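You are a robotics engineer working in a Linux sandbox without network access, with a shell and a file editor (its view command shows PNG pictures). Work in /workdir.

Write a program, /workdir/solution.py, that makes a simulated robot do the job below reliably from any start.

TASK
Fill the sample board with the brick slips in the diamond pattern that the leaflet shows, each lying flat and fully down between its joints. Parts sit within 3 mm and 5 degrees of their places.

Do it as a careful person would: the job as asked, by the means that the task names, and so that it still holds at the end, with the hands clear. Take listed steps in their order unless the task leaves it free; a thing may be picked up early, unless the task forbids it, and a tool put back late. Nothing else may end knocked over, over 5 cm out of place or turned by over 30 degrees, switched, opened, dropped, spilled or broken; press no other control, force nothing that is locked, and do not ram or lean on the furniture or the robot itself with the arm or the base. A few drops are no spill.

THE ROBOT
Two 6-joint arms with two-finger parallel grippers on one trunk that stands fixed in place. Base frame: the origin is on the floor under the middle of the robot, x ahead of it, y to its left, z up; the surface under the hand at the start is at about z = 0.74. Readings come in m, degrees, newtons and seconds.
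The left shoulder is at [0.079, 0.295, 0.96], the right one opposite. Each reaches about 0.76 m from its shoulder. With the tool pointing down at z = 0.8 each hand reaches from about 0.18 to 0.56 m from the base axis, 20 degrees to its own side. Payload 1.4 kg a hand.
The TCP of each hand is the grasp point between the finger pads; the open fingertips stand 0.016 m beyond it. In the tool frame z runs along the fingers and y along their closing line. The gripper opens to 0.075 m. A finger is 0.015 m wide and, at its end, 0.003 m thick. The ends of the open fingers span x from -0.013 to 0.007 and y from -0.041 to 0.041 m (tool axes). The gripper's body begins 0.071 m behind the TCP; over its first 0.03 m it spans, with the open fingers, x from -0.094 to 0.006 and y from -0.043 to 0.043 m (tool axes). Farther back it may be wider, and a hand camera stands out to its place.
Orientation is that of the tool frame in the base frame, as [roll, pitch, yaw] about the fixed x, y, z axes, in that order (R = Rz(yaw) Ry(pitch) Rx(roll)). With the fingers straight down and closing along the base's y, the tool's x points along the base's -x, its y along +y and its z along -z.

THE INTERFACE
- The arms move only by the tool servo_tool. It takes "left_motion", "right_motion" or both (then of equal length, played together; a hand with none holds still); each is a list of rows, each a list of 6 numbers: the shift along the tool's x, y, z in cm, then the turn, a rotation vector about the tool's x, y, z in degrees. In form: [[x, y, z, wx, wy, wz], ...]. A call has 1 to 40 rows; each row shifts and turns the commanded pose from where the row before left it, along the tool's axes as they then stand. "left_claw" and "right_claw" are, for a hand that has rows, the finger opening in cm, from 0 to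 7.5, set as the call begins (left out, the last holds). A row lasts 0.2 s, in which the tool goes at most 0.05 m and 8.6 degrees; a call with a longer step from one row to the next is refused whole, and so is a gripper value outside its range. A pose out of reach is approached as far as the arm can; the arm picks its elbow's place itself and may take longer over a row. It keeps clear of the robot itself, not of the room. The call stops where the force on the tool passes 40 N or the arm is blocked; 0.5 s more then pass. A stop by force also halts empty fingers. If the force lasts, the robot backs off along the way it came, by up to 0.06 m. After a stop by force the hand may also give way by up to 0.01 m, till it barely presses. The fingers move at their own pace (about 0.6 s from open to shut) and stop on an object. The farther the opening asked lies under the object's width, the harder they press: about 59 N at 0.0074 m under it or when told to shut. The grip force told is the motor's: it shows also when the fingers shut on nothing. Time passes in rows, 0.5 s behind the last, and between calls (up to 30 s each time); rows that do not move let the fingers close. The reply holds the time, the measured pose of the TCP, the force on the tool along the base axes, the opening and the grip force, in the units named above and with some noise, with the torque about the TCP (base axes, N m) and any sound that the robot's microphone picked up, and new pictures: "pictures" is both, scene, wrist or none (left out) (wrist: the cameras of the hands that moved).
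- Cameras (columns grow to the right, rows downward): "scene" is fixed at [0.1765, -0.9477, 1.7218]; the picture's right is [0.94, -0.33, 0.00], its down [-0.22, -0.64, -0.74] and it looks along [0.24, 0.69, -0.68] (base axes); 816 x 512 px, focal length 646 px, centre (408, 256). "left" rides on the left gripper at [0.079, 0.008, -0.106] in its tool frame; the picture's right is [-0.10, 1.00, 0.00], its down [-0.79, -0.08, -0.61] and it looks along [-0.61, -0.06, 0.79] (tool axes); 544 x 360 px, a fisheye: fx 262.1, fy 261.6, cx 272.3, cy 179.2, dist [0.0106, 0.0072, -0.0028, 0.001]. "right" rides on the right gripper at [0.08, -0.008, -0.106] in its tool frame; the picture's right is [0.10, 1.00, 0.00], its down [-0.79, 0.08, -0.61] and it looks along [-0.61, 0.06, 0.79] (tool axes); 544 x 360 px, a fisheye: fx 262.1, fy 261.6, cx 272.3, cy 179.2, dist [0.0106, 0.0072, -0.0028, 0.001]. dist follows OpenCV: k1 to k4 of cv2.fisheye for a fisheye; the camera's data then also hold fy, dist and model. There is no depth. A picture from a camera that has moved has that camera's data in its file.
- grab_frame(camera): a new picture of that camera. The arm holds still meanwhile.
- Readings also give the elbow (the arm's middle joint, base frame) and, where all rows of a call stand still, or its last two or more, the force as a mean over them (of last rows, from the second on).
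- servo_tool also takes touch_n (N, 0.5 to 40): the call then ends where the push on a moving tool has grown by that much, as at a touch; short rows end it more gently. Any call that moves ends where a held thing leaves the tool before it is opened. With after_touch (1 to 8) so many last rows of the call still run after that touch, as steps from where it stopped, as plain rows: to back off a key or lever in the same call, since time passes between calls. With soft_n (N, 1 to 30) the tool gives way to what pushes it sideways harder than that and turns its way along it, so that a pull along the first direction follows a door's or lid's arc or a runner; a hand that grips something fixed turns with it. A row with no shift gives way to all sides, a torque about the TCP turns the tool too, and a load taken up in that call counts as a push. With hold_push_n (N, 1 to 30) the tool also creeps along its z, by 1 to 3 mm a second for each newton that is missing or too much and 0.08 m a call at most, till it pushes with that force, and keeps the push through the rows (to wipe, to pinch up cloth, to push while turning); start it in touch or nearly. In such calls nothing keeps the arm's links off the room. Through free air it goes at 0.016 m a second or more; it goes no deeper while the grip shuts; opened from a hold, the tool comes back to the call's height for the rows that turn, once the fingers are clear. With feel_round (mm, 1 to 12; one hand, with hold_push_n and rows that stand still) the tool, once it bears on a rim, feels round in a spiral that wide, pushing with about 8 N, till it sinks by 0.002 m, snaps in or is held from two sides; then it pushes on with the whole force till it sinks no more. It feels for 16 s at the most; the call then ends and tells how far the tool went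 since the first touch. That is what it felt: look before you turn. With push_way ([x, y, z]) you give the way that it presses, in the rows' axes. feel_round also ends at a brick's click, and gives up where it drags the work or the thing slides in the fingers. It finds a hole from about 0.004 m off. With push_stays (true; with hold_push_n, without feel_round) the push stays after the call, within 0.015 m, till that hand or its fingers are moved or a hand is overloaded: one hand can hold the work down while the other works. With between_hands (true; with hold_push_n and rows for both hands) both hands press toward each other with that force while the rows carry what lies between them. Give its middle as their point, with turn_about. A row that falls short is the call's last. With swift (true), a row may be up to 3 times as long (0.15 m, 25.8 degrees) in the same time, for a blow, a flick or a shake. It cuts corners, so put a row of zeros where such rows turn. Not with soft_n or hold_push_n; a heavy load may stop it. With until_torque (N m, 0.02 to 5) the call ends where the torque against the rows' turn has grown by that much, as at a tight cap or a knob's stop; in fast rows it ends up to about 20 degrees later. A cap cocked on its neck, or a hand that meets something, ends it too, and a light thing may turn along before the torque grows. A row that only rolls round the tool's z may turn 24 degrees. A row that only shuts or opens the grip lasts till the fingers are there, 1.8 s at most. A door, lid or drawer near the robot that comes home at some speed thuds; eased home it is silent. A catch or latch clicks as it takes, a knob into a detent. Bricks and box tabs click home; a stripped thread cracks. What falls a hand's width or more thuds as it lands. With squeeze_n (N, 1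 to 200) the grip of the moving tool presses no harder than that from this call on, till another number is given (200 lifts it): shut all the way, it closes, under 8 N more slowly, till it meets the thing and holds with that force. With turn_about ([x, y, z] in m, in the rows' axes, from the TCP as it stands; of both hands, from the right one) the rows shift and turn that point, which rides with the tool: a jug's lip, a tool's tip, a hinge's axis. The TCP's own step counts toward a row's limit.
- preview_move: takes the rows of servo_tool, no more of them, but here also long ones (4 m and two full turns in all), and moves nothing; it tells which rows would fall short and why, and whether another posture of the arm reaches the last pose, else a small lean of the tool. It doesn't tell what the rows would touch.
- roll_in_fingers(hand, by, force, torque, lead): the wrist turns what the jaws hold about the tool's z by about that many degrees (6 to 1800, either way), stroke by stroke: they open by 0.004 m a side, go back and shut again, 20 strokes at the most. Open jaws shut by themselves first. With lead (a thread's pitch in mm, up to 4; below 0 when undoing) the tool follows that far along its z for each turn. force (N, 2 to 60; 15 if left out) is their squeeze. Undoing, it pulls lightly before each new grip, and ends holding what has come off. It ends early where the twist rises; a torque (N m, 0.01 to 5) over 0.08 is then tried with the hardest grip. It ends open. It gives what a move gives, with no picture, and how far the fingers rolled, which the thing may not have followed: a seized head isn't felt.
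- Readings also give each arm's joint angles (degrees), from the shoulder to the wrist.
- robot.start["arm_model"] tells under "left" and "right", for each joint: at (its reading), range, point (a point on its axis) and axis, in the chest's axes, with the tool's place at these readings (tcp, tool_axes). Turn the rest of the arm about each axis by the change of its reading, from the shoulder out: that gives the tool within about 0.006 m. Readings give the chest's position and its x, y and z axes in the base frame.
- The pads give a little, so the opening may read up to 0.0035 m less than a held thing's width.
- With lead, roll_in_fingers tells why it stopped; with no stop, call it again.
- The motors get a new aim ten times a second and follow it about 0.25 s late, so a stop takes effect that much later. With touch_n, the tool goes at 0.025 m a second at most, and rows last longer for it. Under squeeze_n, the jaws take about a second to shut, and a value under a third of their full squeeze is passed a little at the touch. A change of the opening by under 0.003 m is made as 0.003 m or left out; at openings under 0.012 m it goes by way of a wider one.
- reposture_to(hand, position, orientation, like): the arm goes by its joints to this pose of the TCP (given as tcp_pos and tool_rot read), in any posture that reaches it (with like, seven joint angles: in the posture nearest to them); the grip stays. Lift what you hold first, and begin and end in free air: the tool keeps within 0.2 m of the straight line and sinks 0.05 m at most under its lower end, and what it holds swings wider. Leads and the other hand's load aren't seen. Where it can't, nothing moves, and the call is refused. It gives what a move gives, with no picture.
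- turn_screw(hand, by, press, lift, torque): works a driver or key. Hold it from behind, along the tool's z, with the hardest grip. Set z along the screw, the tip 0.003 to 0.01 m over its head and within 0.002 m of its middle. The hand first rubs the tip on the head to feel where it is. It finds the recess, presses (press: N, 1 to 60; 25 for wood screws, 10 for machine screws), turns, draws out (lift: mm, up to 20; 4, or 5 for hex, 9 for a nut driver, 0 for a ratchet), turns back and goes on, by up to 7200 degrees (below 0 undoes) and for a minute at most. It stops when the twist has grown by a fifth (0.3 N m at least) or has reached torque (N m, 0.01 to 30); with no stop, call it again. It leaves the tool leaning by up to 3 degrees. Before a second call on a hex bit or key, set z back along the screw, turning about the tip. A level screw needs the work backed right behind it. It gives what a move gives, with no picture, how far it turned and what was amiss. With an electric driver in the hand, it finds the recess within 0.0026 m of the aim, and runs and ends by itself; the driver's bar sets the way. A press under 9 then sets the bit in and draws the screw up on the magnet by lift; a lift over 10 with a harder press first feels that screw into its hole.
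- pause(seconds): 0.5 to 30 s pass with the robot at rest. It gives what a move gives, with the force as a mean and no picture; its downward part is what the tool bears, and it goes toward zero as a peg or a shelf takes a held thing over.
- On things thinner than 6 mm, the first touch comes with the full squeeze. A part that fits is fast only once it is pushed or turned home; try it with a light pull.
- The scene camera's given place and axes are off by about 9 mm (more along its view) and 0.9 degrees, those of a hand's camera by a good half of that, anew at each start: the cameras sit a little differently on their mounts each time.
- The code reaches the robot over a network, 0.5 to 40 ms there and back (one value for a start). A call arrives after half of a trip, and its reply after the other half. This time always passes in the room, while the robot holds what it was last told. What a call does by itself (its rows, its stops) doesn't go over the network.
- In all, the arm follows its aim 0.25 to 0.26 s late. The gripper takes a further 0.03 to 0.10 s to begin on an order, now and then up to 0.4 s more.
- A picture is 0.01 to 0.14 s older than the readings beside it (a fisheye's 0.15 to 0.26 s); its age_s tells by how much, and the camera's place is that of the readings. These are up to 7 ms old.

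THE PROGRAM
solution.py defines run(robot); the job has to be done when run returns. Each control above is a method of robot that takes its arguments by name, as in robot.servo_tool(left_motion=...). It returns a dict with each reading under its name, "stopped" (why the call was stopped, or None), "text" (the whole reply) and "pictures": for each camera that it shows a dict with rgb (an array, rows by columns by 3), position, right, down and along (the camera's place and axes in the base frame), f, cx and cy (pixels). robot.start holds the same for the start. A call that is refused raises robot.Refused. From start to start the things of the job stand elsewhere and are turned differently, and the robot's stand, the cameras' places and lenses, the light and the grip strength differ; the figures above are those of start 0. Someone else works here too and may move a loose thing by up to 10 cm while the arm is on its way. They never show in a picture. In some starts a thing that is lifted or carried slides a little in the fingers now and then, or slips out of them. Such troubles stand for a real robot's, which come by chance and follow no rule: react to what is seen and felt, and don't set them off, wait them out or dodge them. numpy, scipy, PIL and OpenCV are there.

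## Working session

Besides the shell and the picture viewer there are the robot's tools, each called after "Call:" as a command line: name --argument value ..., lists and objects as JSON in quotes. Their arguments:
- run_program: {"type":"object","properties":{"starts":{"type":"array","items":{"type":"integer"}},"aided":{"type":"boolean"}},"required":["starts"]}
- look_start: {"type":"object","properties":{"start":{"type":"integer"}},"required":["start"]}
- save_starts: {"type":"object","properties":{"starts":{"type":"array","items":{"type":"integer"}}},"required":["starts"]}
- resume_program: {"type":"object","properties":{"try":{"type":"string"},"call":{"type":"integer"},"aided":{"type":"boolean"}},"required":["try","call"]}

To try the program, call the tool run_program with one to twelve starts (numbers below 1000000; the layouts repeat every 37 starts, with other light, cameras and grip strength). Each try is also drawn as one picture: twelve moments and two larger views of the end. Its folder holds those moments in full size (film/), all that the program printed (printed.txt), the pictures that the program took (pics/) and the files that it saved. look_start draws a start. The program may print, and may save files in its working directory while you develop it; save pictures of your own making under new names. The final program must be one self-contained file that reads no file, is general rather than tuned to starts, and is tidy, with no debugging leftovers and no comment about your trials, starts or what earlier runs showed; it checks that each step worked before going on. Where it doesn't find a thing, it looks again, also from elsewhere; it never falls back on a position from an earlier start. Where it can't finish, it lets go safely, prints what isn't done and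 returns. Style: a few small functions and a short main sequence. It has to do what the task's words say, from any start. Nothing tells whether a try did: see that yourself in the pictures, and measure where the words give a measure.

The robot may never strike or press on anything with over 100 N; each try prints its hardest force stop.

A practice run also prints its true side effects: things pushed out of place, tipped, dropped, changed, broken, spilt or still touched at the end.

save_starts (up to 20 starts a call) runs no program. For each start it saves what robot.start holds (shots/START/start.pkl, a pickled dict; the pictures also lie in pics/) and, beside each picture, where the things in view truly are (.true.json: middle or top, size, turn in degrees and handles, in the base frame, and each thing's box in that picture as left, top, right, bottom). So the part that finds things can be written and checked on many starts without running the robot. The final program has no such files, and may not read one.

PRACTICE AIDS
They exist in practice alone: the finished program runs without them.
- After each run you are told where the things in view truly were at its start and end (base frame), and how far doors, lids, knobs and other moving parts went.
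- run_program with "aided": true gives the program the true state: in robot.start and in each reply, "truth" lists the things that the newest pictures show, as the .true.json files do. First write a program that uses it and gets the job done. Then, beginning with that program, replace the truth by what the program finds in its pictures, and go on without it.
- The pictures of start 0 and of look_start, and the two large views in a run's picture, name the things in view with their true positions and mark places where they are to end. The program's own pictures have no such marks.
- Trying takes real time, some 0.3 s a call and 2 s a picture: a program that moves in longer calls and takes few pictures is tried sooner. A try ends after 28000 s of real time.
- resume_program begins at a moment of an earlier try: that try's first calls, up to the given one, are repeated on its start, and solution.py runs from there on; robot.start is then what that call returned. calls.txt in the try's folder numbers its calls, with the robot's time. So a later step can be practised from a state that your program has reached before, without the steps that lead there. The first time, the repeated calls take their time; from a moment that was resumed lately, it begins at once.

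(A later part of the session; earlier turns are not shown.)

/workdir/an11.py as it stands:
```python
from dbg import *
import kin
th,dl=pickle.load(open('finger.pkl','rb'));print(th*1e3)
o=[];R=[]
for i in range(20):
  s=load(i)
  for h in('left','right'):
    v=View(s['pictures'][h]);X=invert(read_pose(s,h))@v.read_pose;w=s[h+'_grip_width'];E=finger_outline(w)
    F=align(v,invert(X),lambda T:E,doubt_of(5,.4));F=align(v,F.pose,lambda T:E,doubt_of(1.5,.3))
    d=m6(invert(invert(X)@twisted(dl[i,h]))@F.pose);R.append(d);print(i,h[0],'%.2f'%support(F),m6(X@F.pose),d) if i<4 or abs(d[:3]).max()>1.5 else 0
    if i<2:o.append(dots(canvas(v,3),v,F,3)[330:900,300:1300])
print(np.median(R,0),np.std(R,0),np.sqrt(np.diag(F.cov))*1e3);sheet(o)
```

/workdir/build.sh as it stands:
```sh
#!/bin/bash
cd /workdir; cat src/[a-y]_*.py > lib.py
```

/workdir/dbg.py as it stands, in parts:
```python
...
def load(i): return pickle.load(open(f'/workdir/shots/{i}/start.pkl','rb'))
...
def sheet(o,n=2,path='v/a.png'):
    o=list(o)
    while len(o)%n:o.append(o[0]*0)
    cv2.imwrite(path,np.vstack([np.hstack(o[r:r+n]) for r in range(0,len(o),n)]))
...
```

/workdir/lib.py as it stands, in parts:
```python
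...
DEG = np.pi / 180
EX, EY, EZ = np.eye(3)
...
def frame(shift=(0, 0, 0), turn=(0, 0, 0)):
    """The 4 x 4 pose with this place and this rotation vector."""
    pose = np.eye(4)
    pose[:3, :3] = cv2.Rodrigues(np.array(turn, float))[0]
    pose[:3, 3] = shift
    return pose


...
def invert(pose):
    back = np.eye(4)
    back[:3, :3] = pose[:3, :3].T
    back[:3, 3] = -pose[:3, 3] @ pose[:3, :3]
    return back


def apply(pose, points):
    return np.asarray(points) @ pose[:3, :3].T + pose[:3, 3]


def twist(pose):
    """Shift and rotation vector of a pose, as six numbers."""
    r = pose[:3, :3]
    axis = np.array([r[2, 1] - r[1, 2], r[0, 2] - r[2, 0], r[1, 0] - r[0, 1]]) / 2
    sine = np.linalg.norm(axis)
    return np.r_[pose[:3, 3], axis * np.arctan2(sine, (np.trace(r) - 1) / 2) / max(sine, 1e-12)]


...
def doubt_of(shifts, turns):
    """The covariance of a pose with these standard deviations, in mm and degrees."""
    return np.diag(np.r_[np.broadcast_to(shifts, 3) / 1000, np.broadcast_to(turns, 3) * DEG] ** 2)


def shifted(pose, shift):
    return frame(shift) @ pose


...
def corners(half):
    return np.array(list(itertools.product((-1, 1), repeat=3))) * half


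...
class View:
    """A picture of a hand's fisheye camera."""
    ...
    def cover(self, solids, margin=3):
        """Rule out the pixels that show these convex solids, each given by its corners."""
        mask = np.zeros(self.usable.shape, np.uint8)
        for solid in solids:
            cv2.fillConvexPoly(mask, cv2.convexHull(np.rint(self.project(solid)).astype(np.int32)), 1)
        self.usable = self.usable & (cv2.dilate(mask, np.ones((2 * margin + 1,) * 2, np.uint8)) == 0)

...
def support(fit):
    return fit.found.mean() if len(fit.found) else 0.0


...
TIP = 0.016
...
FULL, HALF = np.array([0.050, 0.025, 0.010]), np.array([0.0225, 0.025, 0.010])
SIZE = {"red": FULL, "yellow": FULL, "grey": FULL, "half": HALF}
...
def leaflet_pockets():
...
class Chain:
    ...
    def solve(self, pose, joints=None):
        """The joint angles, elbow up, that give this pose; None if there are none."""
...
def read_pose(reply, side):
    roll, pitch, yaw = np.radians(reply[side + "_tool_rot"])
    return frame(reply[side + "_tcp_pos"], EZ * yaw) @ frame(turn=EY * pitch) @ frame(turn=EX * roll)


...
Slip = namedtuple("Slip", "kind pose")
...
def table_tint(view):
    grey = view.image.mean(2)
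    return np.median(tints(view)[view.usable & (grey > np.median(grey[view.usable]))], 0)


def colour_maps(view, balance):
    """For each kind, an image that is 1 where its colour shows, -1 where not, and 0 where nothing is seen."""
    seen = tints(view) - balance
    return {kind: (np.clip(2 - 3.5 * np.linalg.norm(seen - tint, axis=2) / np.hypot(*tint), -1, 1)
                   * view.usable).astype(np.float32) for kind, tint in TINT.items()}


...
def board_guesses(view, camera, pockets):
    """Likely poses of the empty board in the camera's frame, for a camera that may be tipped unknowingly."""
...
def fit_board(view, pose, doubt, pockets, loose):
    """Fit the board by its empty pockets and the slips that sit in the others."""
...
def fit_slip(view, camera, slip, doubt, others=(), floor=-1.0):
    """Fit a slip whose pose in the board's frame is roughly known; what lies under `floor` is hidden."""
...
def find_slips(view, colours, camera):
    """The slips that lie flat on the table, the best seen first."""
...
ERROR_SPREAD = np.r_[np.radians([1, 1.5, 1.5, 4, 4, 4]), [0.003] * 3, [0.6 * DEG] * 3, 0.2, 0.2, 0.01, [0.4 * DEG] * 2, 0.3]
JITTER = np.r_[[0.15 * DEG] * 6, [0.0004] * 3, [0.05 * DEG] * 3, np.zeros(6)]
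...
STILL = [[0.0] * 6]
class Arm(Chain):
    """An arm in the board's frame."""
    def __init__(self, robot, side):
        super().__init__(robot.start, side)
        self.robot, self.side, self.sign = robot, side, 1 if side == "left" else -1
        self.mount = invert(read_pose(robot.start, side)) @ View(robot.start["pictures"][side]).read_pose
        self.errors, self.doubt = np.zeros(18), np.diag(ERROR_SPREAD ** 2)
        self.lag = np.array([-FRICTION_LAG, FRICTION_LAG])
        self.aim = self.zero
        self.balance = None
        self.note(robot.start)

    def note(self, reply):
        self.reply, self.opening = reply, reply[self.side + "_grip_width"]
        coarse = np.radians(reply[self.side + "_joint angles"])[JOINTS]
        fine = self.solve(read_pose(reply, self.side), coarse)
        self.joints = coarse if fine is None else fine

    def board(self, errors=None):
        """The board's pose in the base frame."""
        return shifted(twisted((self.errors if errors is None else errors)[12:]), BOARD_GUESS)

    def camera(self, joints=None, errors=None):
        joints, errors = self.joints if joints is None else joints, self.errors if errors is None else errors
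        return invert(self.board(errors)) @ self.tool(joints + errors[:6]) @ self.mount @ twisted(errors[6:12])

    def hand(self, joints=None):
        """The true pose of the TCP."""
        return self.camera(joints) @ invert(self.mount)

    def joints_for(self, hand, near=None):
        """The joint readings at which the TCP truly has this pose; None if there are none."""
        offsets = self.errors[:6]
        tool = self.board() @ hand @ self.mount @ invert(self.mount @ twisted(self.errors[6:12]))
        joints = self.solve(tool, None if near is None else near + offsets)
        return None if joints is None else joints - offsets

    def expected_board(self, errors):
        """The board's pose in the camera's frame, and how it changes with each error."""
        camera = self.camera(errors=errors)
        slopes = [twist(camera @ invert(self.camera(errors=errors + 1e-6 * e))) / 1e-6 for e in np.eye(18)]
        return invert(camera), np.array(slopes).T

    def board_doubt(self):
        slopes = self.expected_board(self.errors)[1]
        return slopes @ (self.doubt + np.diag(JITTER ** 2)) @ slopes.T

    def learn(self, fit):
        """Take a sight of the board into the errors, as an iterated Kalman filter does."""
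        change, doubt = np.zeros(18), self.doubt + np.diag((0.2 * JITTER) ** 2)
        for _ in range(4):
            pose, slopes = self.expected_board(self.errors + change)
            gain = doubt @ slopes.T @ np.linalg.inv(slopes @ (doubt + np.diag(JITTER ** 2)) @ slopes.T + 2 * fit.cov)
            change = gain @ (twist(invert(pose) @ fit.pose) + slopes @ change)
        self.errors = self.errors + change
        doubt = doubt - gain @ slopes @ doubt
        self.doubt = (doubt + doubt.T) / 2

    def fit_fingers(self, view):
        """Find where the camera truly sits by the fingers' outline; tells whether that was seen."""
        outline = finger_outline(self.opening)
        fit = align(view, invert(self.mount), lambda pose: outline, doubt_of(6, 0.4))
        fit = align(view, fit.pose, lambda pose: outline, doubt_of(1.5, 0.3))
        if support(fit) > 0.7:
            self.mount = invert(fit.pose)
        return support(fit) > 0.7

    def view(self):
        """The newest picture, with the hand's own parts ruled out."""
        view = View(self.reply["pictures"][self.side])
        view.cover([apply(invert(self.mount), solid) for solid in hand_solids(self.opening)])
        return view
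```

View /workdir/v/a.png

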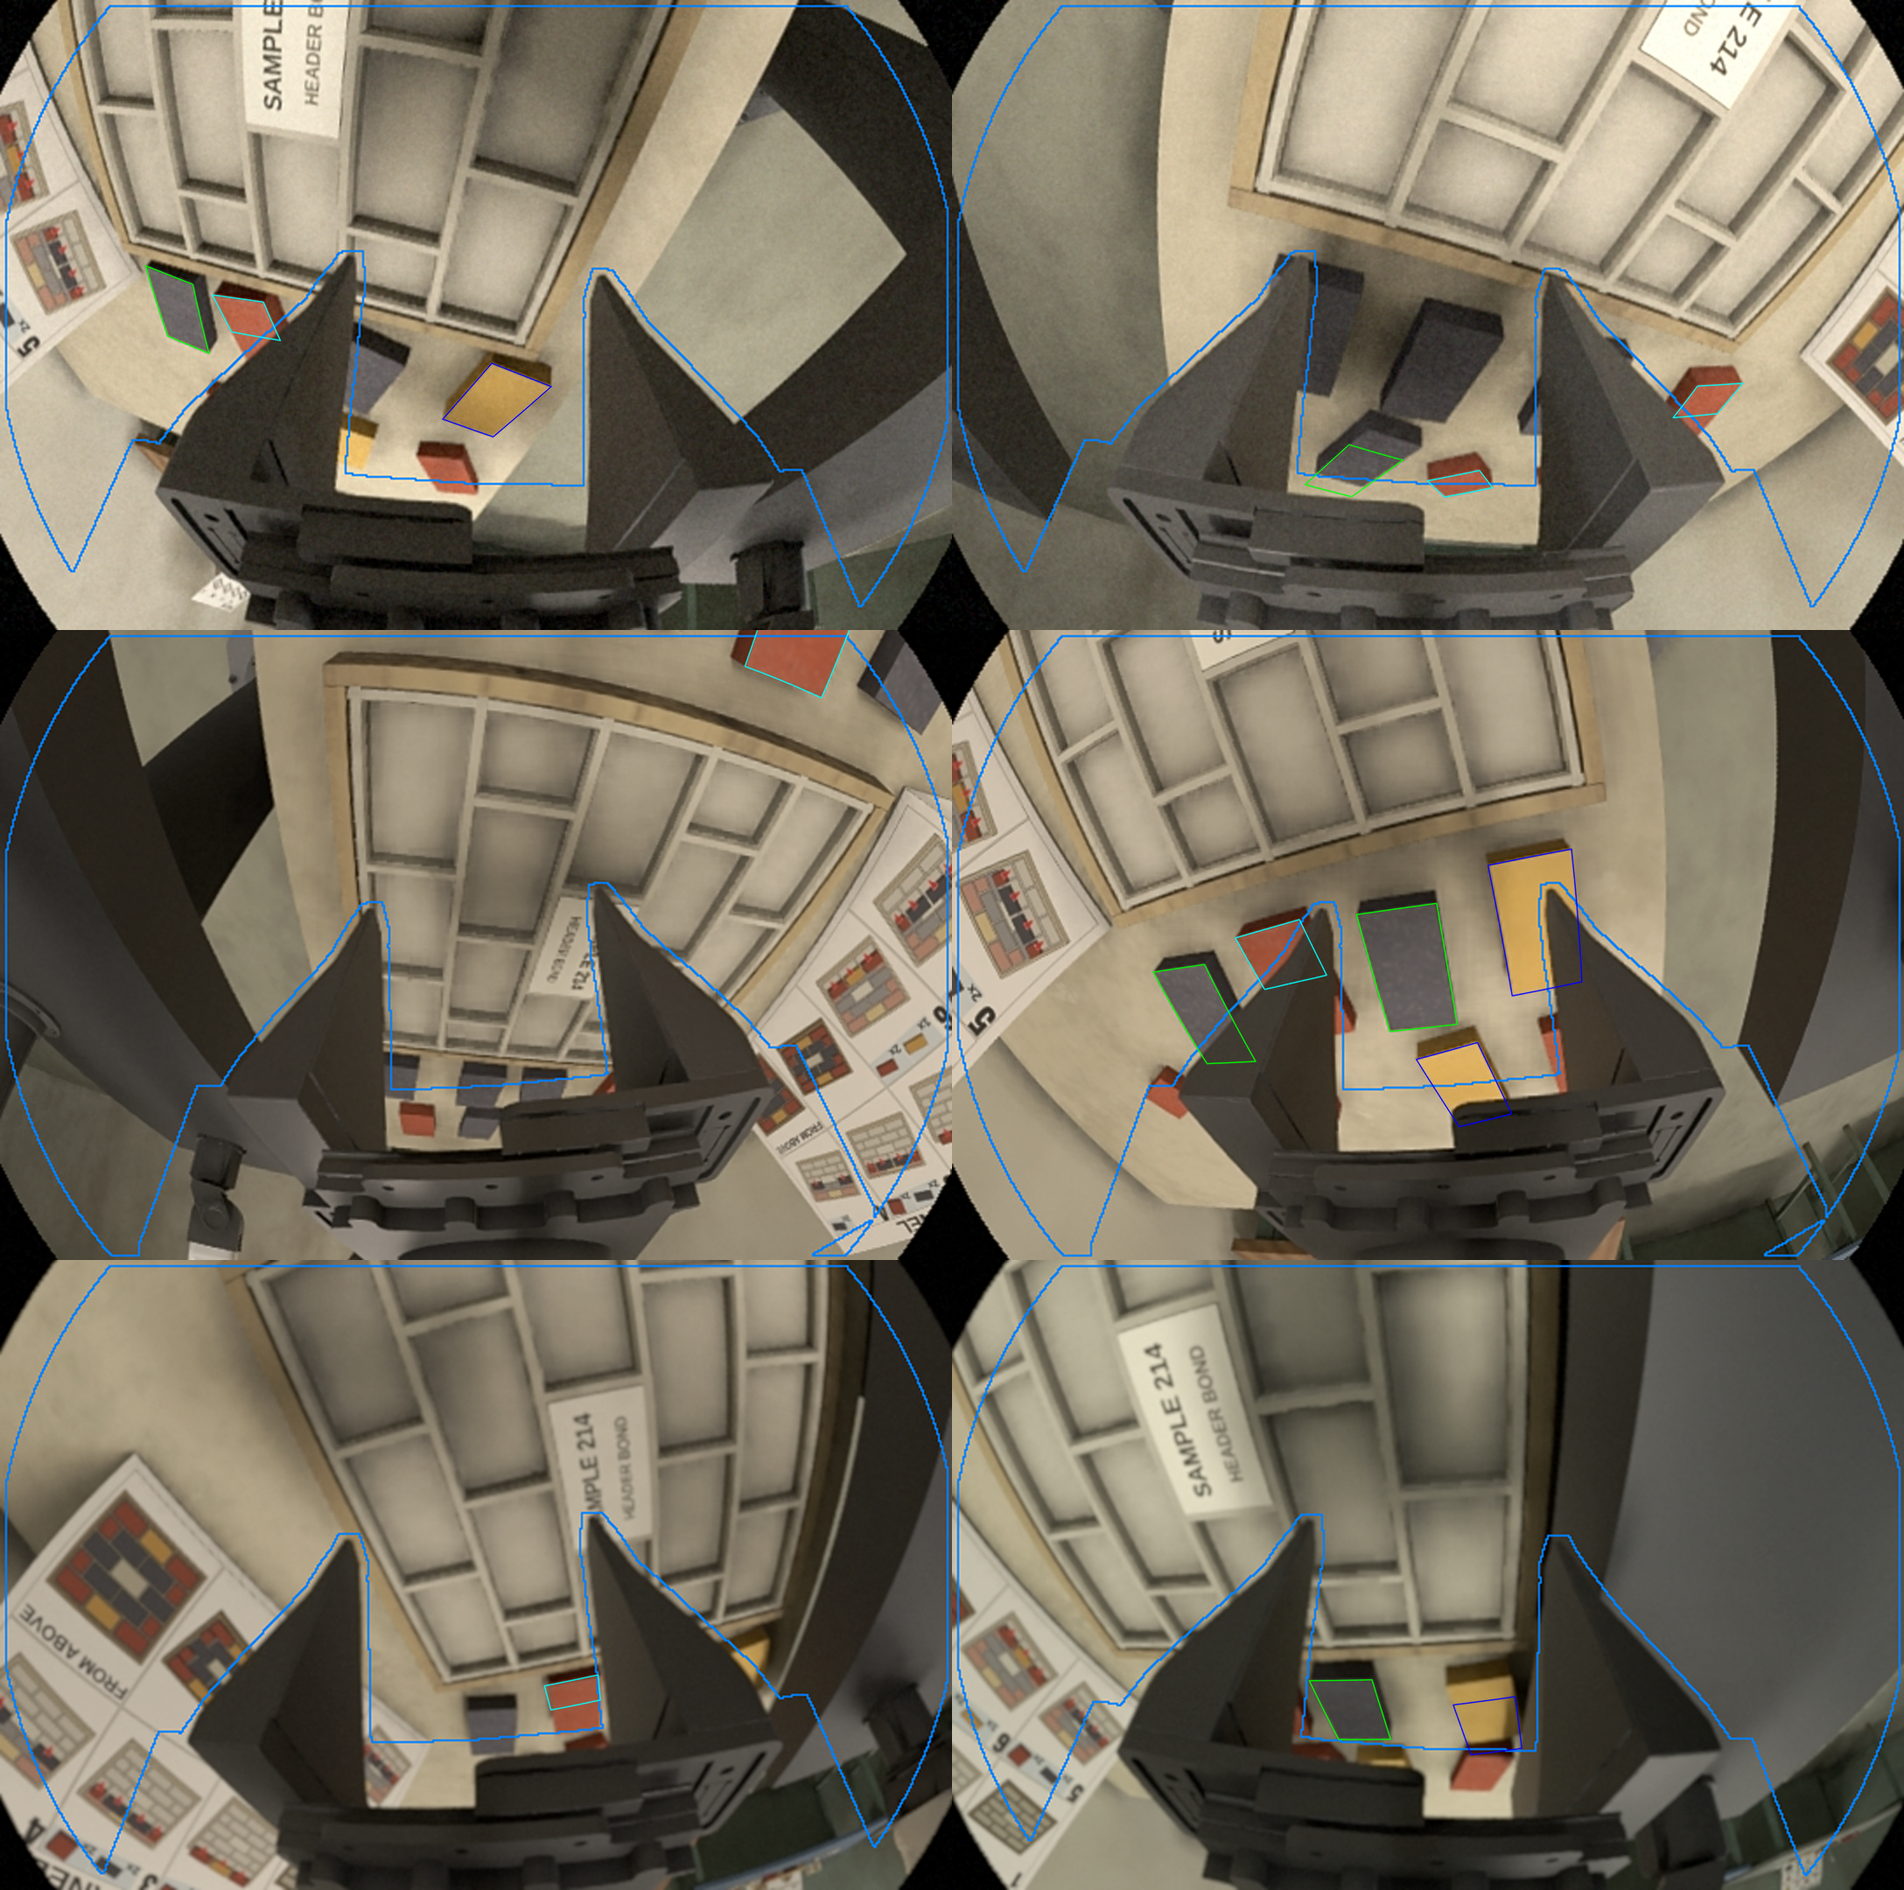

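```bash
cd /workdir && df -h . | tail -1 && ls runs/004_start19/pics | head -5 && head -8 runs/004_start19/calls.txt | cut -c1-150 && python3 - <<'E'
s=open('src/f_arm.py').read()
s=s.replace('''        self.errors, self.doubt = np.zeros(18), np.diag(ERROR_SPREAD ** 2)
''','''        self.errors, self.lasting, self.doubt = np.zeros(18), np.zeros(18), np.diag(ERROR_SPREAD ** 2)
''')
a=s.index('    def learn');b=s.index('    def fit_fingers')
s=s[:a]+'''    def learn(self, fit):
        """Take a sight of the board into the errors, as an iterated Kalman filter does."""
        doubt = self.doubt + np.diag((0.2 * JITTER) ** 2)
        total = doubt + np.diag(JITTER ** 2)
        for _ in range(4):
            pose, slopes = self.expected_board(self.errors)
            weights = slopes.T @ np.linalg.inv(slopes @ total @ slopes.T + fit.cov)
            news = weights @ (twist(invert(pose) @ fit.pose) + slopes @ (self.errors - self.lasting))
            self.errors = self.lasting + total @ news
        self.lasting = self.lasting + doubt @ news
        doubt = doubt - doubt @ weights @ slopes @ doubt
        self.doubt = (doubt + doubt.T) / 2

'''+s[b:]
s+='''
    def servo(self, rows, look=False, claw=None):
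        """Play rows, in as many calls as they need; tells whether they ran through."""
        for first in range(0, len(rows), 40):
            orders = {self.side + "_motion": rows[first:first + 40]}
            if claw is not None:
                orders[self.side + "_claw"] = 100 * claw
            if look and first + 40 >= len(rows):
                orders["pictures"] = "wrist"
            self.note(self.robot.servo_tool(**orders))
            if self.reply["stopped"]:
                trace("STOPPED", self.reply["stopped"])
                return False
        return True

    def reposture(self, position, orientation):
        """Go to a pose as it is read, which also makes the commanded pose known."""
        self.note(self.robot.reposture_to(hand=self.side, position=position, orientation=orientation))
        commanded = read_pose({"_tcp_pos": position, "_tool_rot": orientation}, "")
        self.aim = self.solve(commanded, self.joints)

    def drive(self, path, step=0.035, look=False, claw=None, free=True):
        """Move through these joint angles, aiming past each by as much as friction holds the joints back."""
        rows, aim, joints = [], self.aim, self.joints
        for goal in path:
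            way = np.clip((goal - joints) / (0.08 * DEG), -1, 1)
            lead = np.where(way > 0, self.lag[1], self.lag[0])
            lead = np.abs(way) * lead + (1 - np.abs(way)) * (aim - joints)
            rows += self.rows(aim, joints + lead, step) + self.rows(joints + lead, goal + lead, step)
            aim, joints = goal + lead, goal
        if not self.servo(rows + STILL * (1 + look), look, claw):
            self.aim = self.joints
            return False
        self.aim = aim
        if free:
            for row, moved in zip(self.lag, (way == -1, way == 1)):
                row += 0.7 * moved * (np.clip(aim - self.joints, -1.6 * DEG, 1.6 * DEG) - row)
        return True

    def miss(self, hand):
        """How far the fingertips, or the ends of a slip between them, are from where this pose has them."""
        points = np.array([[-0.05, 0, 0.02], [0.05, 0, 0.02]])
        return np.linalg.norm(apply(self.hand(), points) - apply(hand, points), axis=1).max()

    def go(self, hand, within=np.inf, tries=5, **manner):
        """Go a short way to a pose, and correct till the readings are near enough; tells whether they are."""
        for _ in range(tries):
            joints = self.joints_for(hand, self.joints)
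            if joints is None or not self.drive([joints], **manner):
                return False
            trace("  go", m6(invert(shifted(np.eye(4), hand[:3, 3])) @ self.hand() @ invert(shifted(hand, -hand[:3, 3]))), self.reply[self.side + "_ft_force"])
            if self.miss(hand) < within:
                return True
        return False

    def travel(self, hand, lowest, load=((0, 0, TIP),), **manner):
        """Go a long way to a pose, keeping the load's points, given in the tool's frame, above a height."""
        path = list(np.linspace(self.joints, self.joints_for(hand), 5)[1:])
        for i, joints in enumerate(path[:-1]):
            on_way = self.hand(joints)
            raised = self.joints_for(shifted(on_way, EZ * max(0, lowest - apply(on_way, load)[:, 2].min())), joints)
            path[i] = joints if raised is None else raised
        return self.drive(path, **manner)

    def claw(self, opening, look=False):
        return self.servo(STILL * 3, look, opening)
'''
open('src/f_arm.py','w').write(s)
E
cat > exp/rec.py <<'E'

import pickle as _pk
np.set_printoptions(precision=1,suppress=True,linewidth=200,sign=' ')
_T=[];_LOG=[]
def m6(T):
    t=twist(T);return np.r_[t[:3]*1e3,t[3:]/DEG]
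def trace(*a):
    _T.append('%3d '%len(_LOG)+' '.join('%.3f'%x if isinstance(x,float) else str(x) for x in a))
class _Rec:
    def __init__(s,r):s._r=r;s.start=r.start;s.Refused=r.Refused;_LOG.append(('start',{},s._slim(r.start)))
    def _slim(s,r):
        r=dict(r);r['pictures']={c:{k:v for k,v in p.items() if k!='rgb'} for c,p in (r.get('pictures') or {}).items()};return r
    def __getattr__(s,n):
        def f(**k):
            try:r=getattr(s._r,n)(**k)
            except s._r.Refused as e:_LOG.append((n,k,{'refused':str(e)}));raise
            _LOG.append((n,k,s._slim(r)));return r
        return f
_run=run
def run(robot):
    import time;t0=time.process_time()
    try:_run(_Rec(robot))
    finally:
        trace('cpu',time.process_time()-t0)
        _pk.dump(_LOG,open('log.pkl','wb'));open('trace.txt','w').write('\n'.join(_T)+'\n')
E
cat > exp/e3.py <<'E'

def down(p,yaw,lean=0,tilt=0): return frame(p,EZ*yaw*DEG)@frame(turn=EX*(180+tilt)*DEG)@frame(turn=EY*lean*DEG)
def grip(depth,lean=0,tilt=0): return down((0,0,.01-depth),0,lean,tilt)@frame((-.001,0,-TIP))
def look(a,PK,loose,held=None):
    v=a.view();g=None
    if held:
        cam=a.camera();f=fit_slip(v,cam,Slip(held.kind,a.hand()@held.pose),doubt_of((4,2,3),(3,4,2)));g=a.mount@f.pose
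        trace('held',support(f),len(f.found),m6(invert(held.pose)@g));v.cover([apply(f.pose,corners(SIZE[held.kind]))])
    F=fit_board(v,invert(a.camera()),a.board_doubt(),PK,loose);trace('board',support(F),len(F.found),m6(a.camera()@F.pose))
    if support(F)>.65 and len(F.found)>80:a.learn(F)
    return v,g
def run(robot):
    PK=leaflet_pockets();A=[Arm(robot,s) for s in('left','right')]
    for a in A:a.reposture([.3,a.sign*.42,.92],[180,0,a.sign*100])
    for a in A:
        sg=a.sign
        a.travel(down([-.02,sg*.04,.16],sg*90),.1,look=True)
        ok=a.fit_fingers(View(a.reply['pictures'][a.side]));v=a.view();a.balance=table_tint(v)
        F=max([fit_board(v,g,doubt_of(6,2.5),PK,[]) for g in board_guesses(v,a.camera(),PK)[:3]],key=lambda f:f.found.sum());a.learn(F);trace('first',ok,support(F))
        for P in(down([-.08,sg*.03,.1],180),down([0,sg*.16,.1],sg*100)):a.travel(P,.07,look=True);look(a,PK,[])
        a.travel(down([.0,sg*.36,.17],sg*100),.08,look=True);v,_=look(a,PK,[])
        loose=find_slips(v,colour_maps(v,a.balance),a.camera())
        for s in loose:trace(s.kind,m6(a.board()@s.pose))
        def aligned(s):
            return s if sg*s.pose[1,0]>0 else Slip(s.kind,s.pose@frame(turn=EZ*np.pi))
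        def refit(s):
            v,_=look(a,PK,loose);f=fit_slip(v,a.camera(),s,doubt_of((5,5,3),(1,1,3)));trace('refit',support(f),len(f.found),m6(invert(s.pose)@a.camera()@f.pose));return Slip(s.kind,a.camera()@f.pose)
        mine=sorted([aligned(s) for s in loose if sg*s.pose[1,3]>.15 and s.kind!='half' and abs(s.pose[0,3])<.1 and abs(s.pose[1,0])>.9],key=lambda s:abs(s.pose[1,3]))
        for s in mine[:2]:
            pk=min([p for p in PK if p.kind==s.kind and not p.filled],key=lambda p:np.linalg.norm(p.middle-(-.02,sg*.1,0)))
            G=grip(.011);a.travel(shifted(s.pose@G,EZ*.05),.03,look=True,claw=.064);s=refit(s)
            a.go(shifted(s.pose@G,EZ*.018),.0015);a.go(s.pose@G,.002,2,step=.01);a.claw(0);trace('width',a.opening,a.reply[a.side+'_grip_force'])
            held=Slip(s.kind,invert(a.hand())@s.pose);a.go(shifted(s.pose@G,EZ*.06),step=.02)
            seat=aligned(Slip(s.kind,pk.seat)).pose
            a.travel(shifted(seat@invert(held.pose),EZ*.035),.03,apply(held.pose,corners(FULL)),look=True)
            for hgt in(.013,None):
                v,g=look(a,PK,loose,held);held=Slip(s.kind,g);trace('off',m6(invert(seat)@a.hand()@g))
                if hgt:a.go(shifted(seat@invert(g),EZ*.022),.002,3,step=.01);a.go(shifted(seat@invert(g),EZ*hgt),.001,3,step=.005);a.servo(STILL,True)
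            a.go(shifted(seat@invert(g),EZ*.012),.0007,4)
            a.go(shifted(seat@invert(g),-EZ*.002),step=.004,free=False,look=True)
            v,g=look(a,PK,loose,held);trace('down',m6(invert(seat)@a.hand()@g))
            a.claw(.056);a.go(shifted(a.hand(),EZ*.05),step=.01,look=True);pk.filled=True
            v,_=look(a,PK,loose);f=fit_slip(v,a.camera(),Slip(s.kind,seat),doubt_of(2,2),floor=.002);trace('SEATED',support(f),len(f.found),m6(invert(seat)@a.camera()@f.pose))
        s=[s for s in loose if sg*s.pose[1,3]>.15 and s.kind=='half'][0]
        for w,lean,press in((0,0,.008),(.025,15,.016)):
            P=lambda d:shifted(down(s.pose[:3,3]+(0,0,.01),180,lean)@frame((-.001,0,-TIP)),d)
            a.travel(P((0,0,.04)),.03,claw=w,look=True);s=refit(s);a.go(P((0,0,.004)),.001)
            for z in(.002,0,-.002,-press):a.go(P((0,0,z)),step=.004,free=False)
            a.go(P((0,sg*.02,-press)),step=.004,free=False);a.go(P((0,sg*.02,.04)),step=.01,look=True);s0=s
            v,_=look(a,PK,loose);s=min(find_slips(v,colour_maps(v,a.balance),a.camera()) or [s],key=lambda t:np.linalg.norm(t.pose[:3,3]-s0.pose[:3,3]));trace('slid',m6(s.pose)-m6(s0.pose))
        if sg<0:
            P=lambda d:shifted(down((0,0,0),180)@frame((-.001,0,-TIP)),d)
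            a.travel(P((0,0,.04)),.03,claw=0,look=True);look(a,PK,loose);a.go(P((0,0,.004)),.001)
            for z in(.002,0,-.002,-.006):a.go(P((0,0,z)),step=.004,free=False)
            a.go(P((0,0,.03)));P=lambda d:shifted(down((0,0.0,0),180)@frame((-.001,0,-TIP)),d)
            a.go(P((-.06,.055,.03)),.002);a.go(P((-.06,.055,-.005)),.002);a.go(P((-.06,-.03,-.005)),step=.005,free=False,look=True);look(a,PK,loose);a.go(shifted(a.hand(),(0,.005,.04)))
        a.travel(down([-.1,sg*.4,.16],sg*100),.05)
E
./build.sh; cat lib.py exp/e3.py exp/rec.py > solution.py
```

```text
/dev/vda        252G  1.7G   80G   2% /
000_left.json
000_left.png
000_right.json
000_right.png
000_scene.json
1 3.2 s servo_tool
2 6.5 s servo_tool
3 8.2 s servo_tool
4 8.2 s preview_move
5 8.3 s preview_move
6 8.3 s preview_move
7 8.3 s preview_move
8 8.3 s preview_move
```

Call:
run_program --starts '[4]' --aided true

```text
start 4: the program crashed; ended at 109 s after 58 calls; force stops 0; side effects: none; picture: runs/007_start4/film.png
truly, at the start (base frame, m): red brick slip middle [0.599, -0.249, 0.75], turned -89.0 degrees; yellow brick slip middle [0.394, 0.437, 0.75], turned -103.0 degrees; red brick slip middle [0.283, -0.409, 0.75], turned -94.0 degrees; red half slip middle [0.676, -0.335, 0.75], turned -125.0 degrees; grey brick slip middle [0.38, 0.266, 0.75], turned -83.0 degrees; grey brick slip middle [0.395, -0.262, 0.75], turned -89.0 degrees; red half slip middle [0.56, 0.395, 0.75], turned -79.0 degrees; grey brick slip middle [0.359, -0.392, 0.75], turned -90.0 degrees; grey brick slip middle [0.512, -0.254, 0.75], turned -63.0 degrees; red half slip middle [0.465, -0.424, 0.75], turned -107.0 degrees; grey brick slip middle [0.573, 0.263, 0.75], turned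 -101.0 degrees; grey brick slip middle [0.284, -0.254, 0.75], turned -96.0 degrees; red half slip middle [0.477, 0.404, 0.75], turned -83.0 degrees; red brick slip middle [0.475, 0.254, 0.75], turned -67.0 degrees; yellow brick slip middle [0.297, 0.263, 0.75], turned -90.0 degrees; red brick slip middle [0.307, 0.446, 0.75], turned -96.0 degrees
truly, at the end (base frame, m): red brick slip middle [0.599, -0.249, 0.75], turned -89.0 degrees; yellow brick slip middle [0.394, 0.437, 0.75], turned -103.0 degrees; red brick slip middle [0.283, -0.409, 0.75], turned -94.0 degrees; red half slip middle [0.676, -0.335, 0.75], turned -125.0 degrees; grey brick slip middle [0.405, 0.224, 0.764], turned -86.0 degrees; grey brick slip middle [0.395, -0.262, 0.75], turned -89.0 degrees; red half slip middle [0.56, 0.395, 0.75], turned -79.0 degrees; grey brick slip middle [0.359, -0.392, 0.75], turned -90.0 degrees; grey brick slip middle [0.512, -0.254, 0.75], turned -63.0 degrees; red half slip middle [0.465, -0.424, 0.75], turned -107.0 degrees; grey brick slip middle [0.573, 0.263, 0.75], turned -101.0 degrees; grey brick slip middle [0.284, -0.254, 0.75], turned -96.0 degrees; red half slip middle [0.477, 0.405, 0.75], turned -83.0 degrees; red brick slip middle [0.305, 0.11, 0.762], turned -90.0 degrees; yellow brick slip middle [0.297, 0.263, 0.75], turned -90.0 degrees; red brick slip middle [0.307, 0.446, 0.75], turned -96.0 degrees
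Traceback (most recent call last):
  File "solution.py", line 783, in run
    try:_run(_Rec(robot))
        ~~~~^^^^^^^^^^^^^
  File "solution.py", line 751, in run
    a.travel(P((0,0,.04)),.03,claw=w,look=True);s=refit(s);a.go(P((0,0,.004)),.001)
    ~~~~~~~~^^^^^^^^^^^^^^^^^^^^^^^^^^^^^^^^^^^
  File "solution.py", line 696, in travel
    path = list(np.linspace(self.joints, self.joints_for(hand), 5)[1:])
                ~~~~~~~~~~~^^^^^^^^^^^^^^^^^^^^^^^^^^^^^^^^^^^^^^^
TypeError: unsupported operand type(s) for -: 'NoneType' and 'float'
```

```bash
cd /workdir && cat runs/007_start4/trace.txt; ls runs/007_start4/pics | grep png | tr '\n' ' '
```

```text
  4 first True 0.984
  5 board 0.866 335 [-0.2  0.5 -0.2 -0.4  0.3  0.3]
  6 board 0.956 204 [-4.1  3.1 -1.6  0.4 -0.3 -0.2]
  7 board 0.876 113 [-0.9  0.7 -1.2  0.6  0.   0. ]
  7 half [ 470.7  402.   748.5    0.4    0.2   97. ]
  7 red [ 469.3  251.5  747.9    0.5    0.2  113.1]
  7 grey [ 374.9  263.2  748.2    0.5    0.1   97. ]
  7 yellow [ 291.4  260.3  748.6    0.2    0.2   90.5]
  7 half [ 553.   393.5  747.9    0.3    0.3  100.8]
  7 half [ 299.5  416.2  749.5    0.3    0.1   84.6]
  7 yellow [ 388.7  435.1  749.5    0.3    0.2   77.4]
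  7 grey [ 566.4  261.3  747.6    0.3    0.4   78.7]
  8 board 0.836 116 [-1.3 -2.1 -1.1  0.1 -0.2 -0.2]
  8 refit 1.000 92 [-0.1 -0.  -0.9  0.2  0.2  0. ]
  9   go [-1.9  0.9 -1.5 -0.2  0.2 -0.2] [-0.4, 0.1, 1.1]
 10   go [-1.4 -0.1 -0.8  0.2  0.2  0.3] [-1.9, 0.2, -0.5]
 11   go [ 0.3  0.7  0.4  0.  -0.2  0.1] [1.8, -0.4, -1.1]
 12   go [-1.6 -0.4 -0.2 -0.3  0.3 -0.4] [-1.9, -0.3, 0.9]
 13   go [-0.5 -0.5 -0.4  0.   0.1  0.1] [-1.7, 1.6, 0.8]
 14 width 0.050 56.800
 15   go [-1.7  0.1 -7.7  0.1  0.8 -0.1] [-0.2, 0.2, -3.2]
 16 held 0.957 70 [ 0.2 -0.1 -0.   0.2  0.2 -0. ]
 16 board 0.830 306 [ 0.6  1.5  0.6  0.3  0.2  0.1]
 16 off [-2.1  0.5 35.3  0.2  1.1 -0.3]
 17   go [-1.3 -1.7 -2.  -0.5  0.4  0.1] [0.6, 0.0, -1.5]
 18   go [-0.2 -0.5 -1.  -0.1  0.  -0.3] [0.1, -0.4, -2.6]
 19   go [-0.4  0.3 -0.9  0.2 -0.1 -0.1] [0.0, 0.6, -1.9]
 20   go [-0.9  0.  -0.8 -0.1  0.2 -0. ] [0.4, 0.3, -3.3]
 21   go [ 0.1 -0.6 -0.3 -0.1 -0.1 -0. ] [0.8, -0.2, -2.9]
 22 held 0.943 70 [-0.   0.  -0.  -0.1  0.  -0.1]
 22 board 0.813 283 [ 0.3  0.4  0.2  0.   0.   0.1]
 22 off [-0.8 -0.  12.5 -0.2  0.1 -0.2]
 23   go [-0.8  0.9 -0.8  0.4  0.3 -0.1] [-1.8, 1.5, -2.2]
 24   go [ 0.4 -1.3  0.8 -0.2 -0.1 -0.1] [1.4, -0.9, -3.0]
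 25   go [ 0.3 -0.6 -0.2 -0.1 -0.1  0. ] [-0.3, 1.0, -1.4]
 26   go [ 0.2 -0.2  0.1 -0.  -0.1  0. ] [-0.2, -0.4, -1.4]
 27   go [ 0.5 -0.   5.   0.1 -0.1  0.1] [-1.3, 0.2, 2.6]
 27 held 0.788 66 [ 3.   0.9  6.1 -1.  -4.6  0.6]
 27 board 0.752 270 [ 0.4  1.1 -0.2 -0.   0.1  0.1]
 27 down [ 2.2  0.7  9.1 -1.2 -4.7  0.6]
 29   go [-0.7  1.2  2.  -0.1 -0.1 -0. ] [-0.1, 0.0, -0.9]
 29 board 0.813 363 [-0.9 -1.   0.7 -0.1  0.4 -0.1]
 29 SEATED 0.921 76 [ 4.1 -0.4  4.   0.7 -0.6 -0.2]
 30 board 0.618 34 [-0.2  1.1 -2.4  0.2 -0.2 -0.2]
 30 refit 0.978 92 [ 0.5  0.  -3.1  0.2  0.   0.5]
 31   go [ 2.7  1.3  2.4  0.1 -0.1 -0.1] [1.6, -0.5, 0.3]
 32   go [-0.3 -0.2  0.3  0.2  0.1 -0.2] [-0.3, 1.0, 0.5]
 33   go [-0.3  0.3  0.5 -0.2 -0.1  0.1] [-1.1, -0.4, 0.8]
 34 width 0.050 56.300
 35   go [-1.6  0.1 -3.2  0.   0.3 -0.1] [0.5, 0.2, -3.0]
 36 STOPPED stopped in row 8 (left hand): the held thing left the tool; the commanded pose is now the measured one
 36 held 0.304 69 [ 7.5  0.5  1.4 -0.1  2.4 -2.9]
 36 board 0.942 206 [-0.3 -1.  -1.   0.  -0.2 -0.4]
 36 off [ 83.8   9.4  44.9   0.2   2.6   0.8]
 37   go [ 1.   0.   3.1 -0.2 -0.2 -0.1] [-3.0, 2.1, 0.6]
 38   go [-0.2  0.2 -1.   0.3 -0.4  0.1] [1.2, -0.1, 0.7]
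 39   go [-0.7  0.9 -2.1  0.3 -0.1  0.2] [1.2, 0.2, 0.1]
 40   go [-0.3  0.7 -0.4  0.2  0.1  0. ] [0.2, -0.2, -0.4]
 41 held 0.865 52 [ 7.6  3.1 -5.6 -1.7  0.8  0.3]
 41 board 0.777 377 [ 0.6  0.8  2.3 -0.4 -0.1  0.3]
 41 off [ 7.5  3.4  5.5 -1.5  0.4  0. ]
 42   go [ 1.5  0.1  0.5 -0.  -0.3 -0.1] [-2.3, 2.1, 0.4]
 43   go [-1.  -0.2 -0.5 -0.   0.1  0.2] [-0.7, 0.8, 0.2]
 44   go [-0.6  0.5 -0.7  0.4  0.3  0. ] [-1.7, 0.8, 0.7]
 45   go [-0.3 -0.4  0.6 -0.2  0.  -0.1] [2.6, -2.4, -0.8]
 46   go [ 0.   0.4  0.6  0.1 -0.1  0. ] [-0.1, 0.2, 1.0]
 46 held 1.000 58 [ 2.   1.  -2.  -0.7  0.3 -0.1]
 46 board 0.779 389 [-0.7  0.1 -0.5  0.   0.  -0.1]
 46 down [ 2.2  0.4 -2.9 -0.8  0.3 -0. ]
 48   go [-1.6  1.7 -1.4  0.5  0.2  0. ] [-0.4, 0.6, -1.2]
 48 board 0.846 345 [ 0.   0.7  0.2  0.2 -0.2  0.2]
 48 SEATED 0.909 66 [ 1.7 -0.1  3.9 -0.7  4.6  0.7]
 49 board 0.727 66 [ 0.  -0.7 -1.3  0.3  0.5 -0.1]
 49 refit 1.000 58 [-1.4 -0.7 -3.3 -0.5  0.1  0.4]
 50   go [ 1.6 -0.2  2.4 -0.  -0.1 -0.2] [0.1, -0.3, -0.2]
 51   go [-1.   0.4 -1.3  0.1  0.1  0. ] [1.4, 0.2, 1.0]
 52   go [-1.7 -0.9  0.3 -0.1  0.4  0.3] [-2.4, -0.9, 1.0]
 53   go [-0.   0.   0.2 -0.   0.1  0.1] [-2.4, 0.0, 0.1]
 54   go [ 1.   0.4  1.3 -0.  -0.2 -0.1] [-0.8, -0.5, 1.2]
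 55   go [ 1.3  0.7  2.4  0.2 -0.3  0. ] [-1.3, -0.9, 0.7]
 56   go [ 1.8  0.2  4.1  0.2 -0.4  0. ] [0.9, 1.0, 2.7]
 57   go [ 1.7  0.7  9.7  0.2 -0.5  0. ] [4.1, 0.2, 6.7]
 58   go [ 1.8 -8.6  9.8 -1.3 -0.6 -0.1] [-2.2, -1.9, 3.0]
 59   go [-1.6 -1.5 -3.1 -0.2  0.3  0. ] [0.5, 0.1, -1.3]
 59 board 0.712 52 [-0.1 -0.1 -1.2  0.4  0.3 -0. ]
 59 slid [-0.6  2.8  2.2  0.3  0.1 -0.3]
 59 cpu 6.659
000_left.png 000_right.png 000_scene.png 003_left.png 005_left.png 007_left.png 008_left.png 010_left.png 020_left.png 028_left.png 034_left.png 037_left.png 038_left.png 046_left.png 052_left.png 058_left.png 061_left.png 062_left.png 075_left.png 
```

```bash
cd /workdir && cat >> dbg.py <<'E'
import glob,json,os
def runlog(path):
    if not os.path.isdir(path):path=sorted(glob.glob('runs/'+path))[-1]
    L=pickle.load(open(path+'/log.pkl','rb'));F={c:sorted(glob.glob(f'{path}/pics/*_{c}.png'),key=lambda f:int(os.path.basename(f).split('_')[0])) for c in('left','right','scene')}
    for n,k,r in L:
        for c,p in (r.get('pictures') or {}).items():p['file']=F[c].pop(0)
    return L
def rgb(p):
    p=dict(p);p['rgb']=cv2.imread(p['file'])[...,::-1].copy();return p
def pics(L,idx,s=1.5,n=2):
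    o=[]
    for i in idx:
        for p in L[i-1][2]['pictures'].values():
            im=cv2.resize(cv2.imread(p['file']),None,fx=s,fy=s,interpolation=cv2.INTER_CUBIC);cv2.putText(im,str(i),(5,25),0,.8,(0,255,255),2);o.append(im)
    sheet(o,n)
E
python3 -c "
from dbg import *
L=runlog('007*');pics(L,[8,22,27,29,36,59])"
```

```text
(no output)
```

View /workdir/v/a.png

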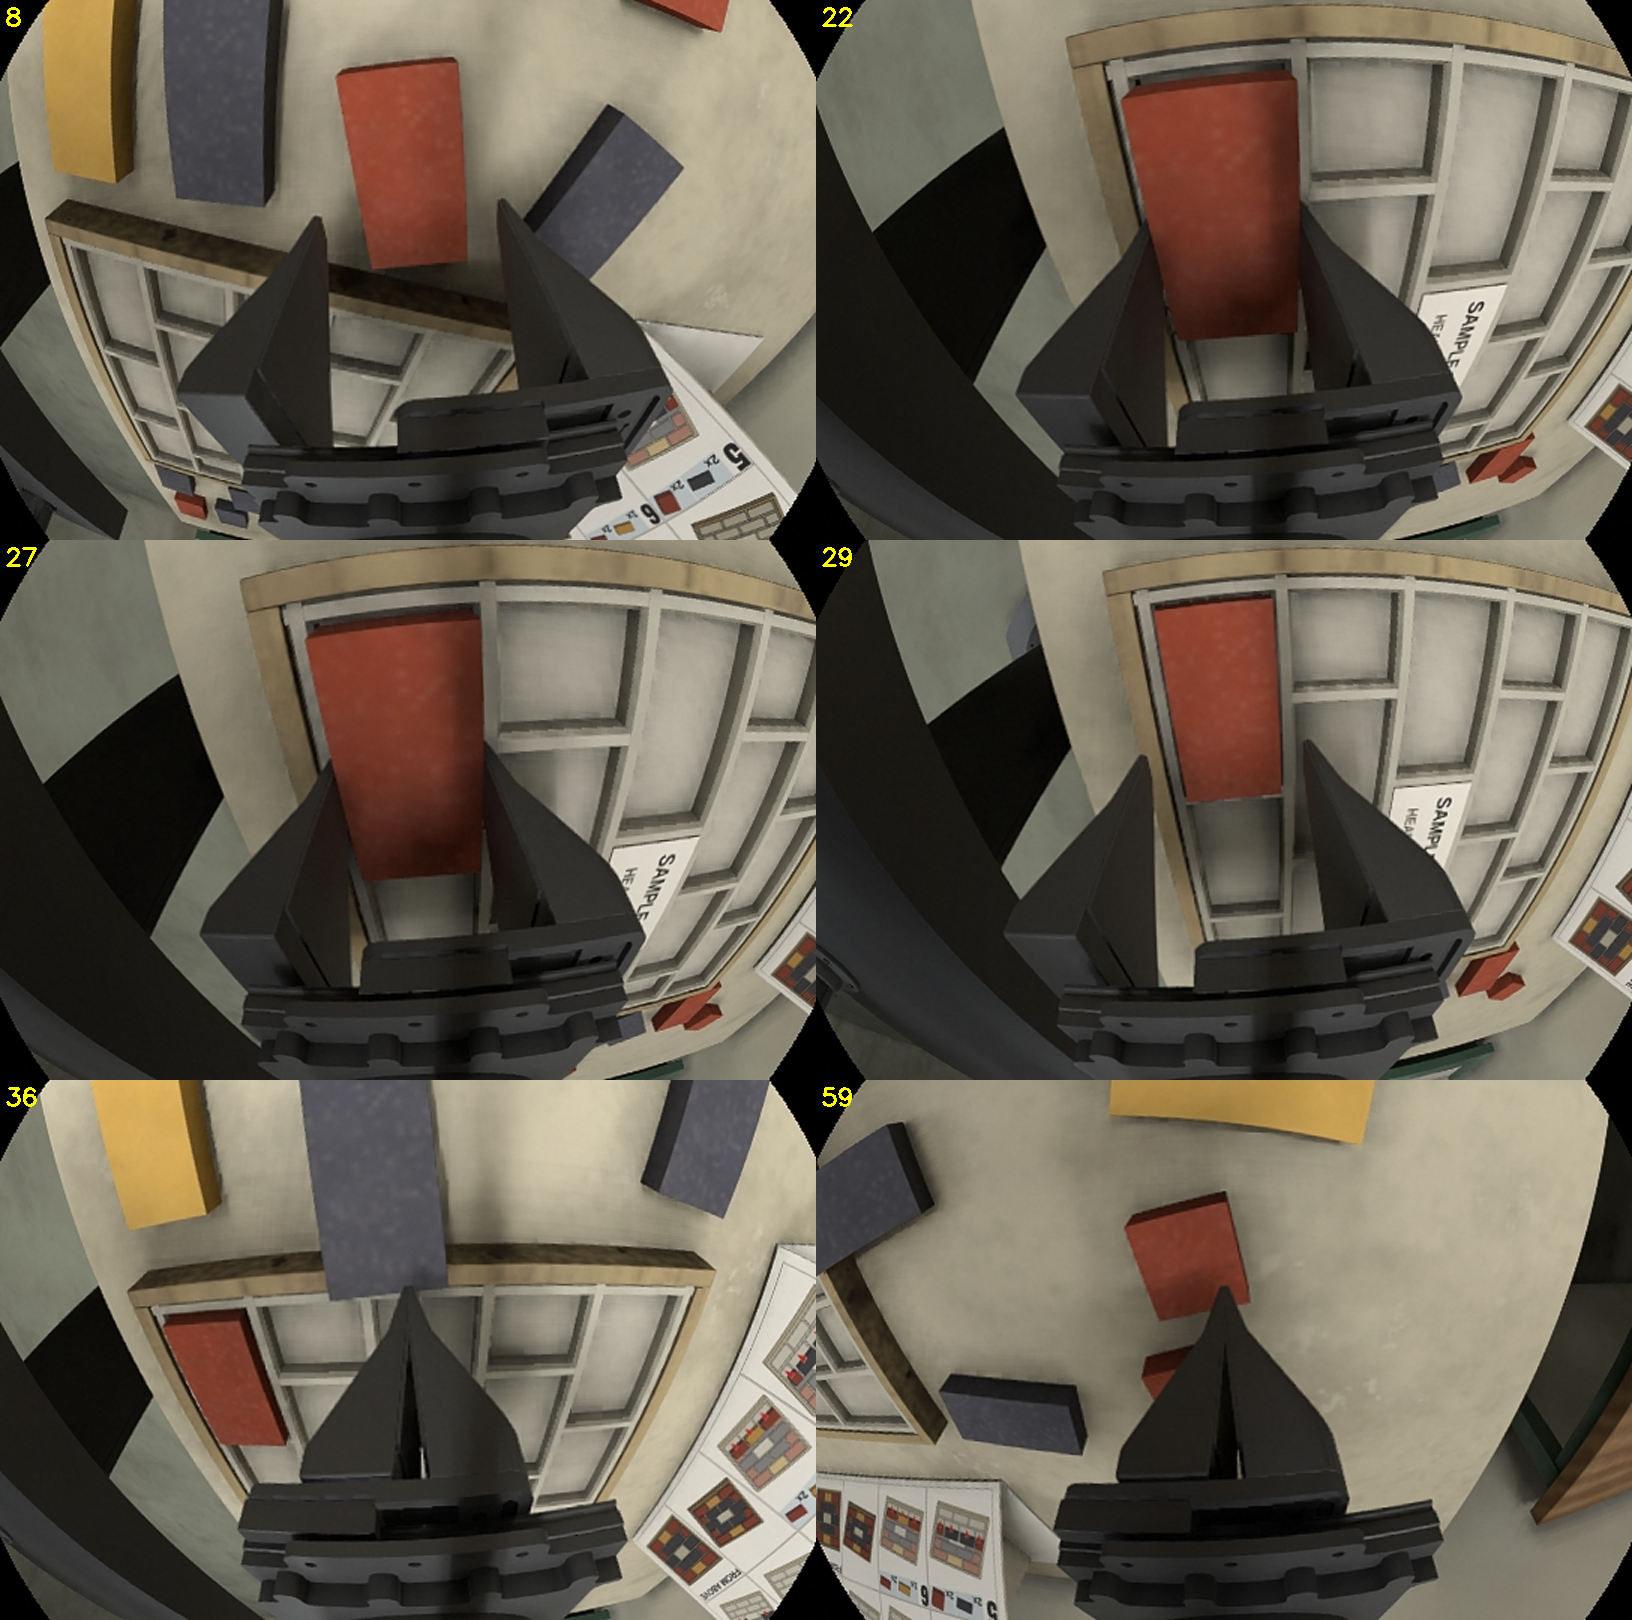

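```bash
cd /workdir && python3 - <<'E'
s=open('exp/e3.py').read()
a=s.index("        mine=sorted(");b=s.index("        a.travel(down([-.1,sg*.4,.16]")
s=s[:a]+'''        mine=sorted([aligned(s) for s in loose if sg*s.pose[1,3]>.15 and s.pose[0,3]<.1],key=lambda s:s.pose[0,3])
        for s,(w,yaw,lean,tilt,press) in zip(mine,((0,180,15,0,.03),(.03,180,0,0,.02),(0,sg*100,0,sg*20,.03),(0,180,-15,0,.045)) if sg>0 else ((0,180,0,0,.015),(.03,180,25,0,.03),(.03,sg*100,0,0,.03),(0,180,0,0,.05))):
            trace('TEST',s.kind,w,yaw,lean,tilt,press)
            P=lambda d:shifted(down(s.pose[:3,3]+(0,0,.01),yaw,lean,tilt)@frame((-.001,0,-TIP)),d)
            a.travel(P((0,0,.05)),.03,claw=w,look=True);s=refit(s);a.go(P((0,0,.008)),.001)
            for z in(0,-press):a.go(P((0,0,z)),step=.004,free=False)
            a.go(P((0,sg*.04,-press)),step=.004,free=False,look=True);a.go(shifted(a.hand(),EZ*.05),step=.01,look=True,claw=.075);s0=s
            v,_=look(a,PK,loose);s=min(find_slips(v,colour_maps(v,a.balance),a.camera()) or [s],key=lambda t:np.linalg.norm(t.pose[:3,3]-s0.pose[:3,3]));trace('slid',m6(s.pose)-m6(s0.pose))
        P=lambda d:shifted(down((0,0,0),180)@frame((-.001,0,-TIP)),d)
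        a.travel(P((0,0,.03)),.03,claw=0,look=True);look(a,PK,loose);a.go(P((0,0,.008)),.001)
        for z in(.005,.002,0,-.002,-.006):a.go(P((0,0,z)),step=.004,free=False)
        a.go(P((0,0,.03)))
        if sg<0:
            a.go(P((-.06,.055,.03)),.002);a.go(P((-.06,.055,-.002)),.002);a.go(P((-.06,-.035,-.002)),step=.005,free=False,look=True);look(a,PK,loose);a.go(shifted(a.hand(),(0,.008,.04)),look=True);look(a,PK,loose)
'''+s[b:]
open('exp/e4.py','w').write(s)
E
cat lib.py exp/e4.py exp/rec.py > solution.py; sed -i 's/^print(np.median(R,0).*/print(np.mean(M,0),np.std(M,0))/; s/R.append(d);/R.append(d);M.append(m6(X@F.pose));/; s/^o=\[\];R=\[\]/o=[];R=[];M=[]/' an11.py; python3 an11.py | tail -1
```

```text
[ 0.26 -0.33 -2.72  0.14 -0.14  0.02] [4.31 3.18 4.9  0.32 0.34 0.24]
```

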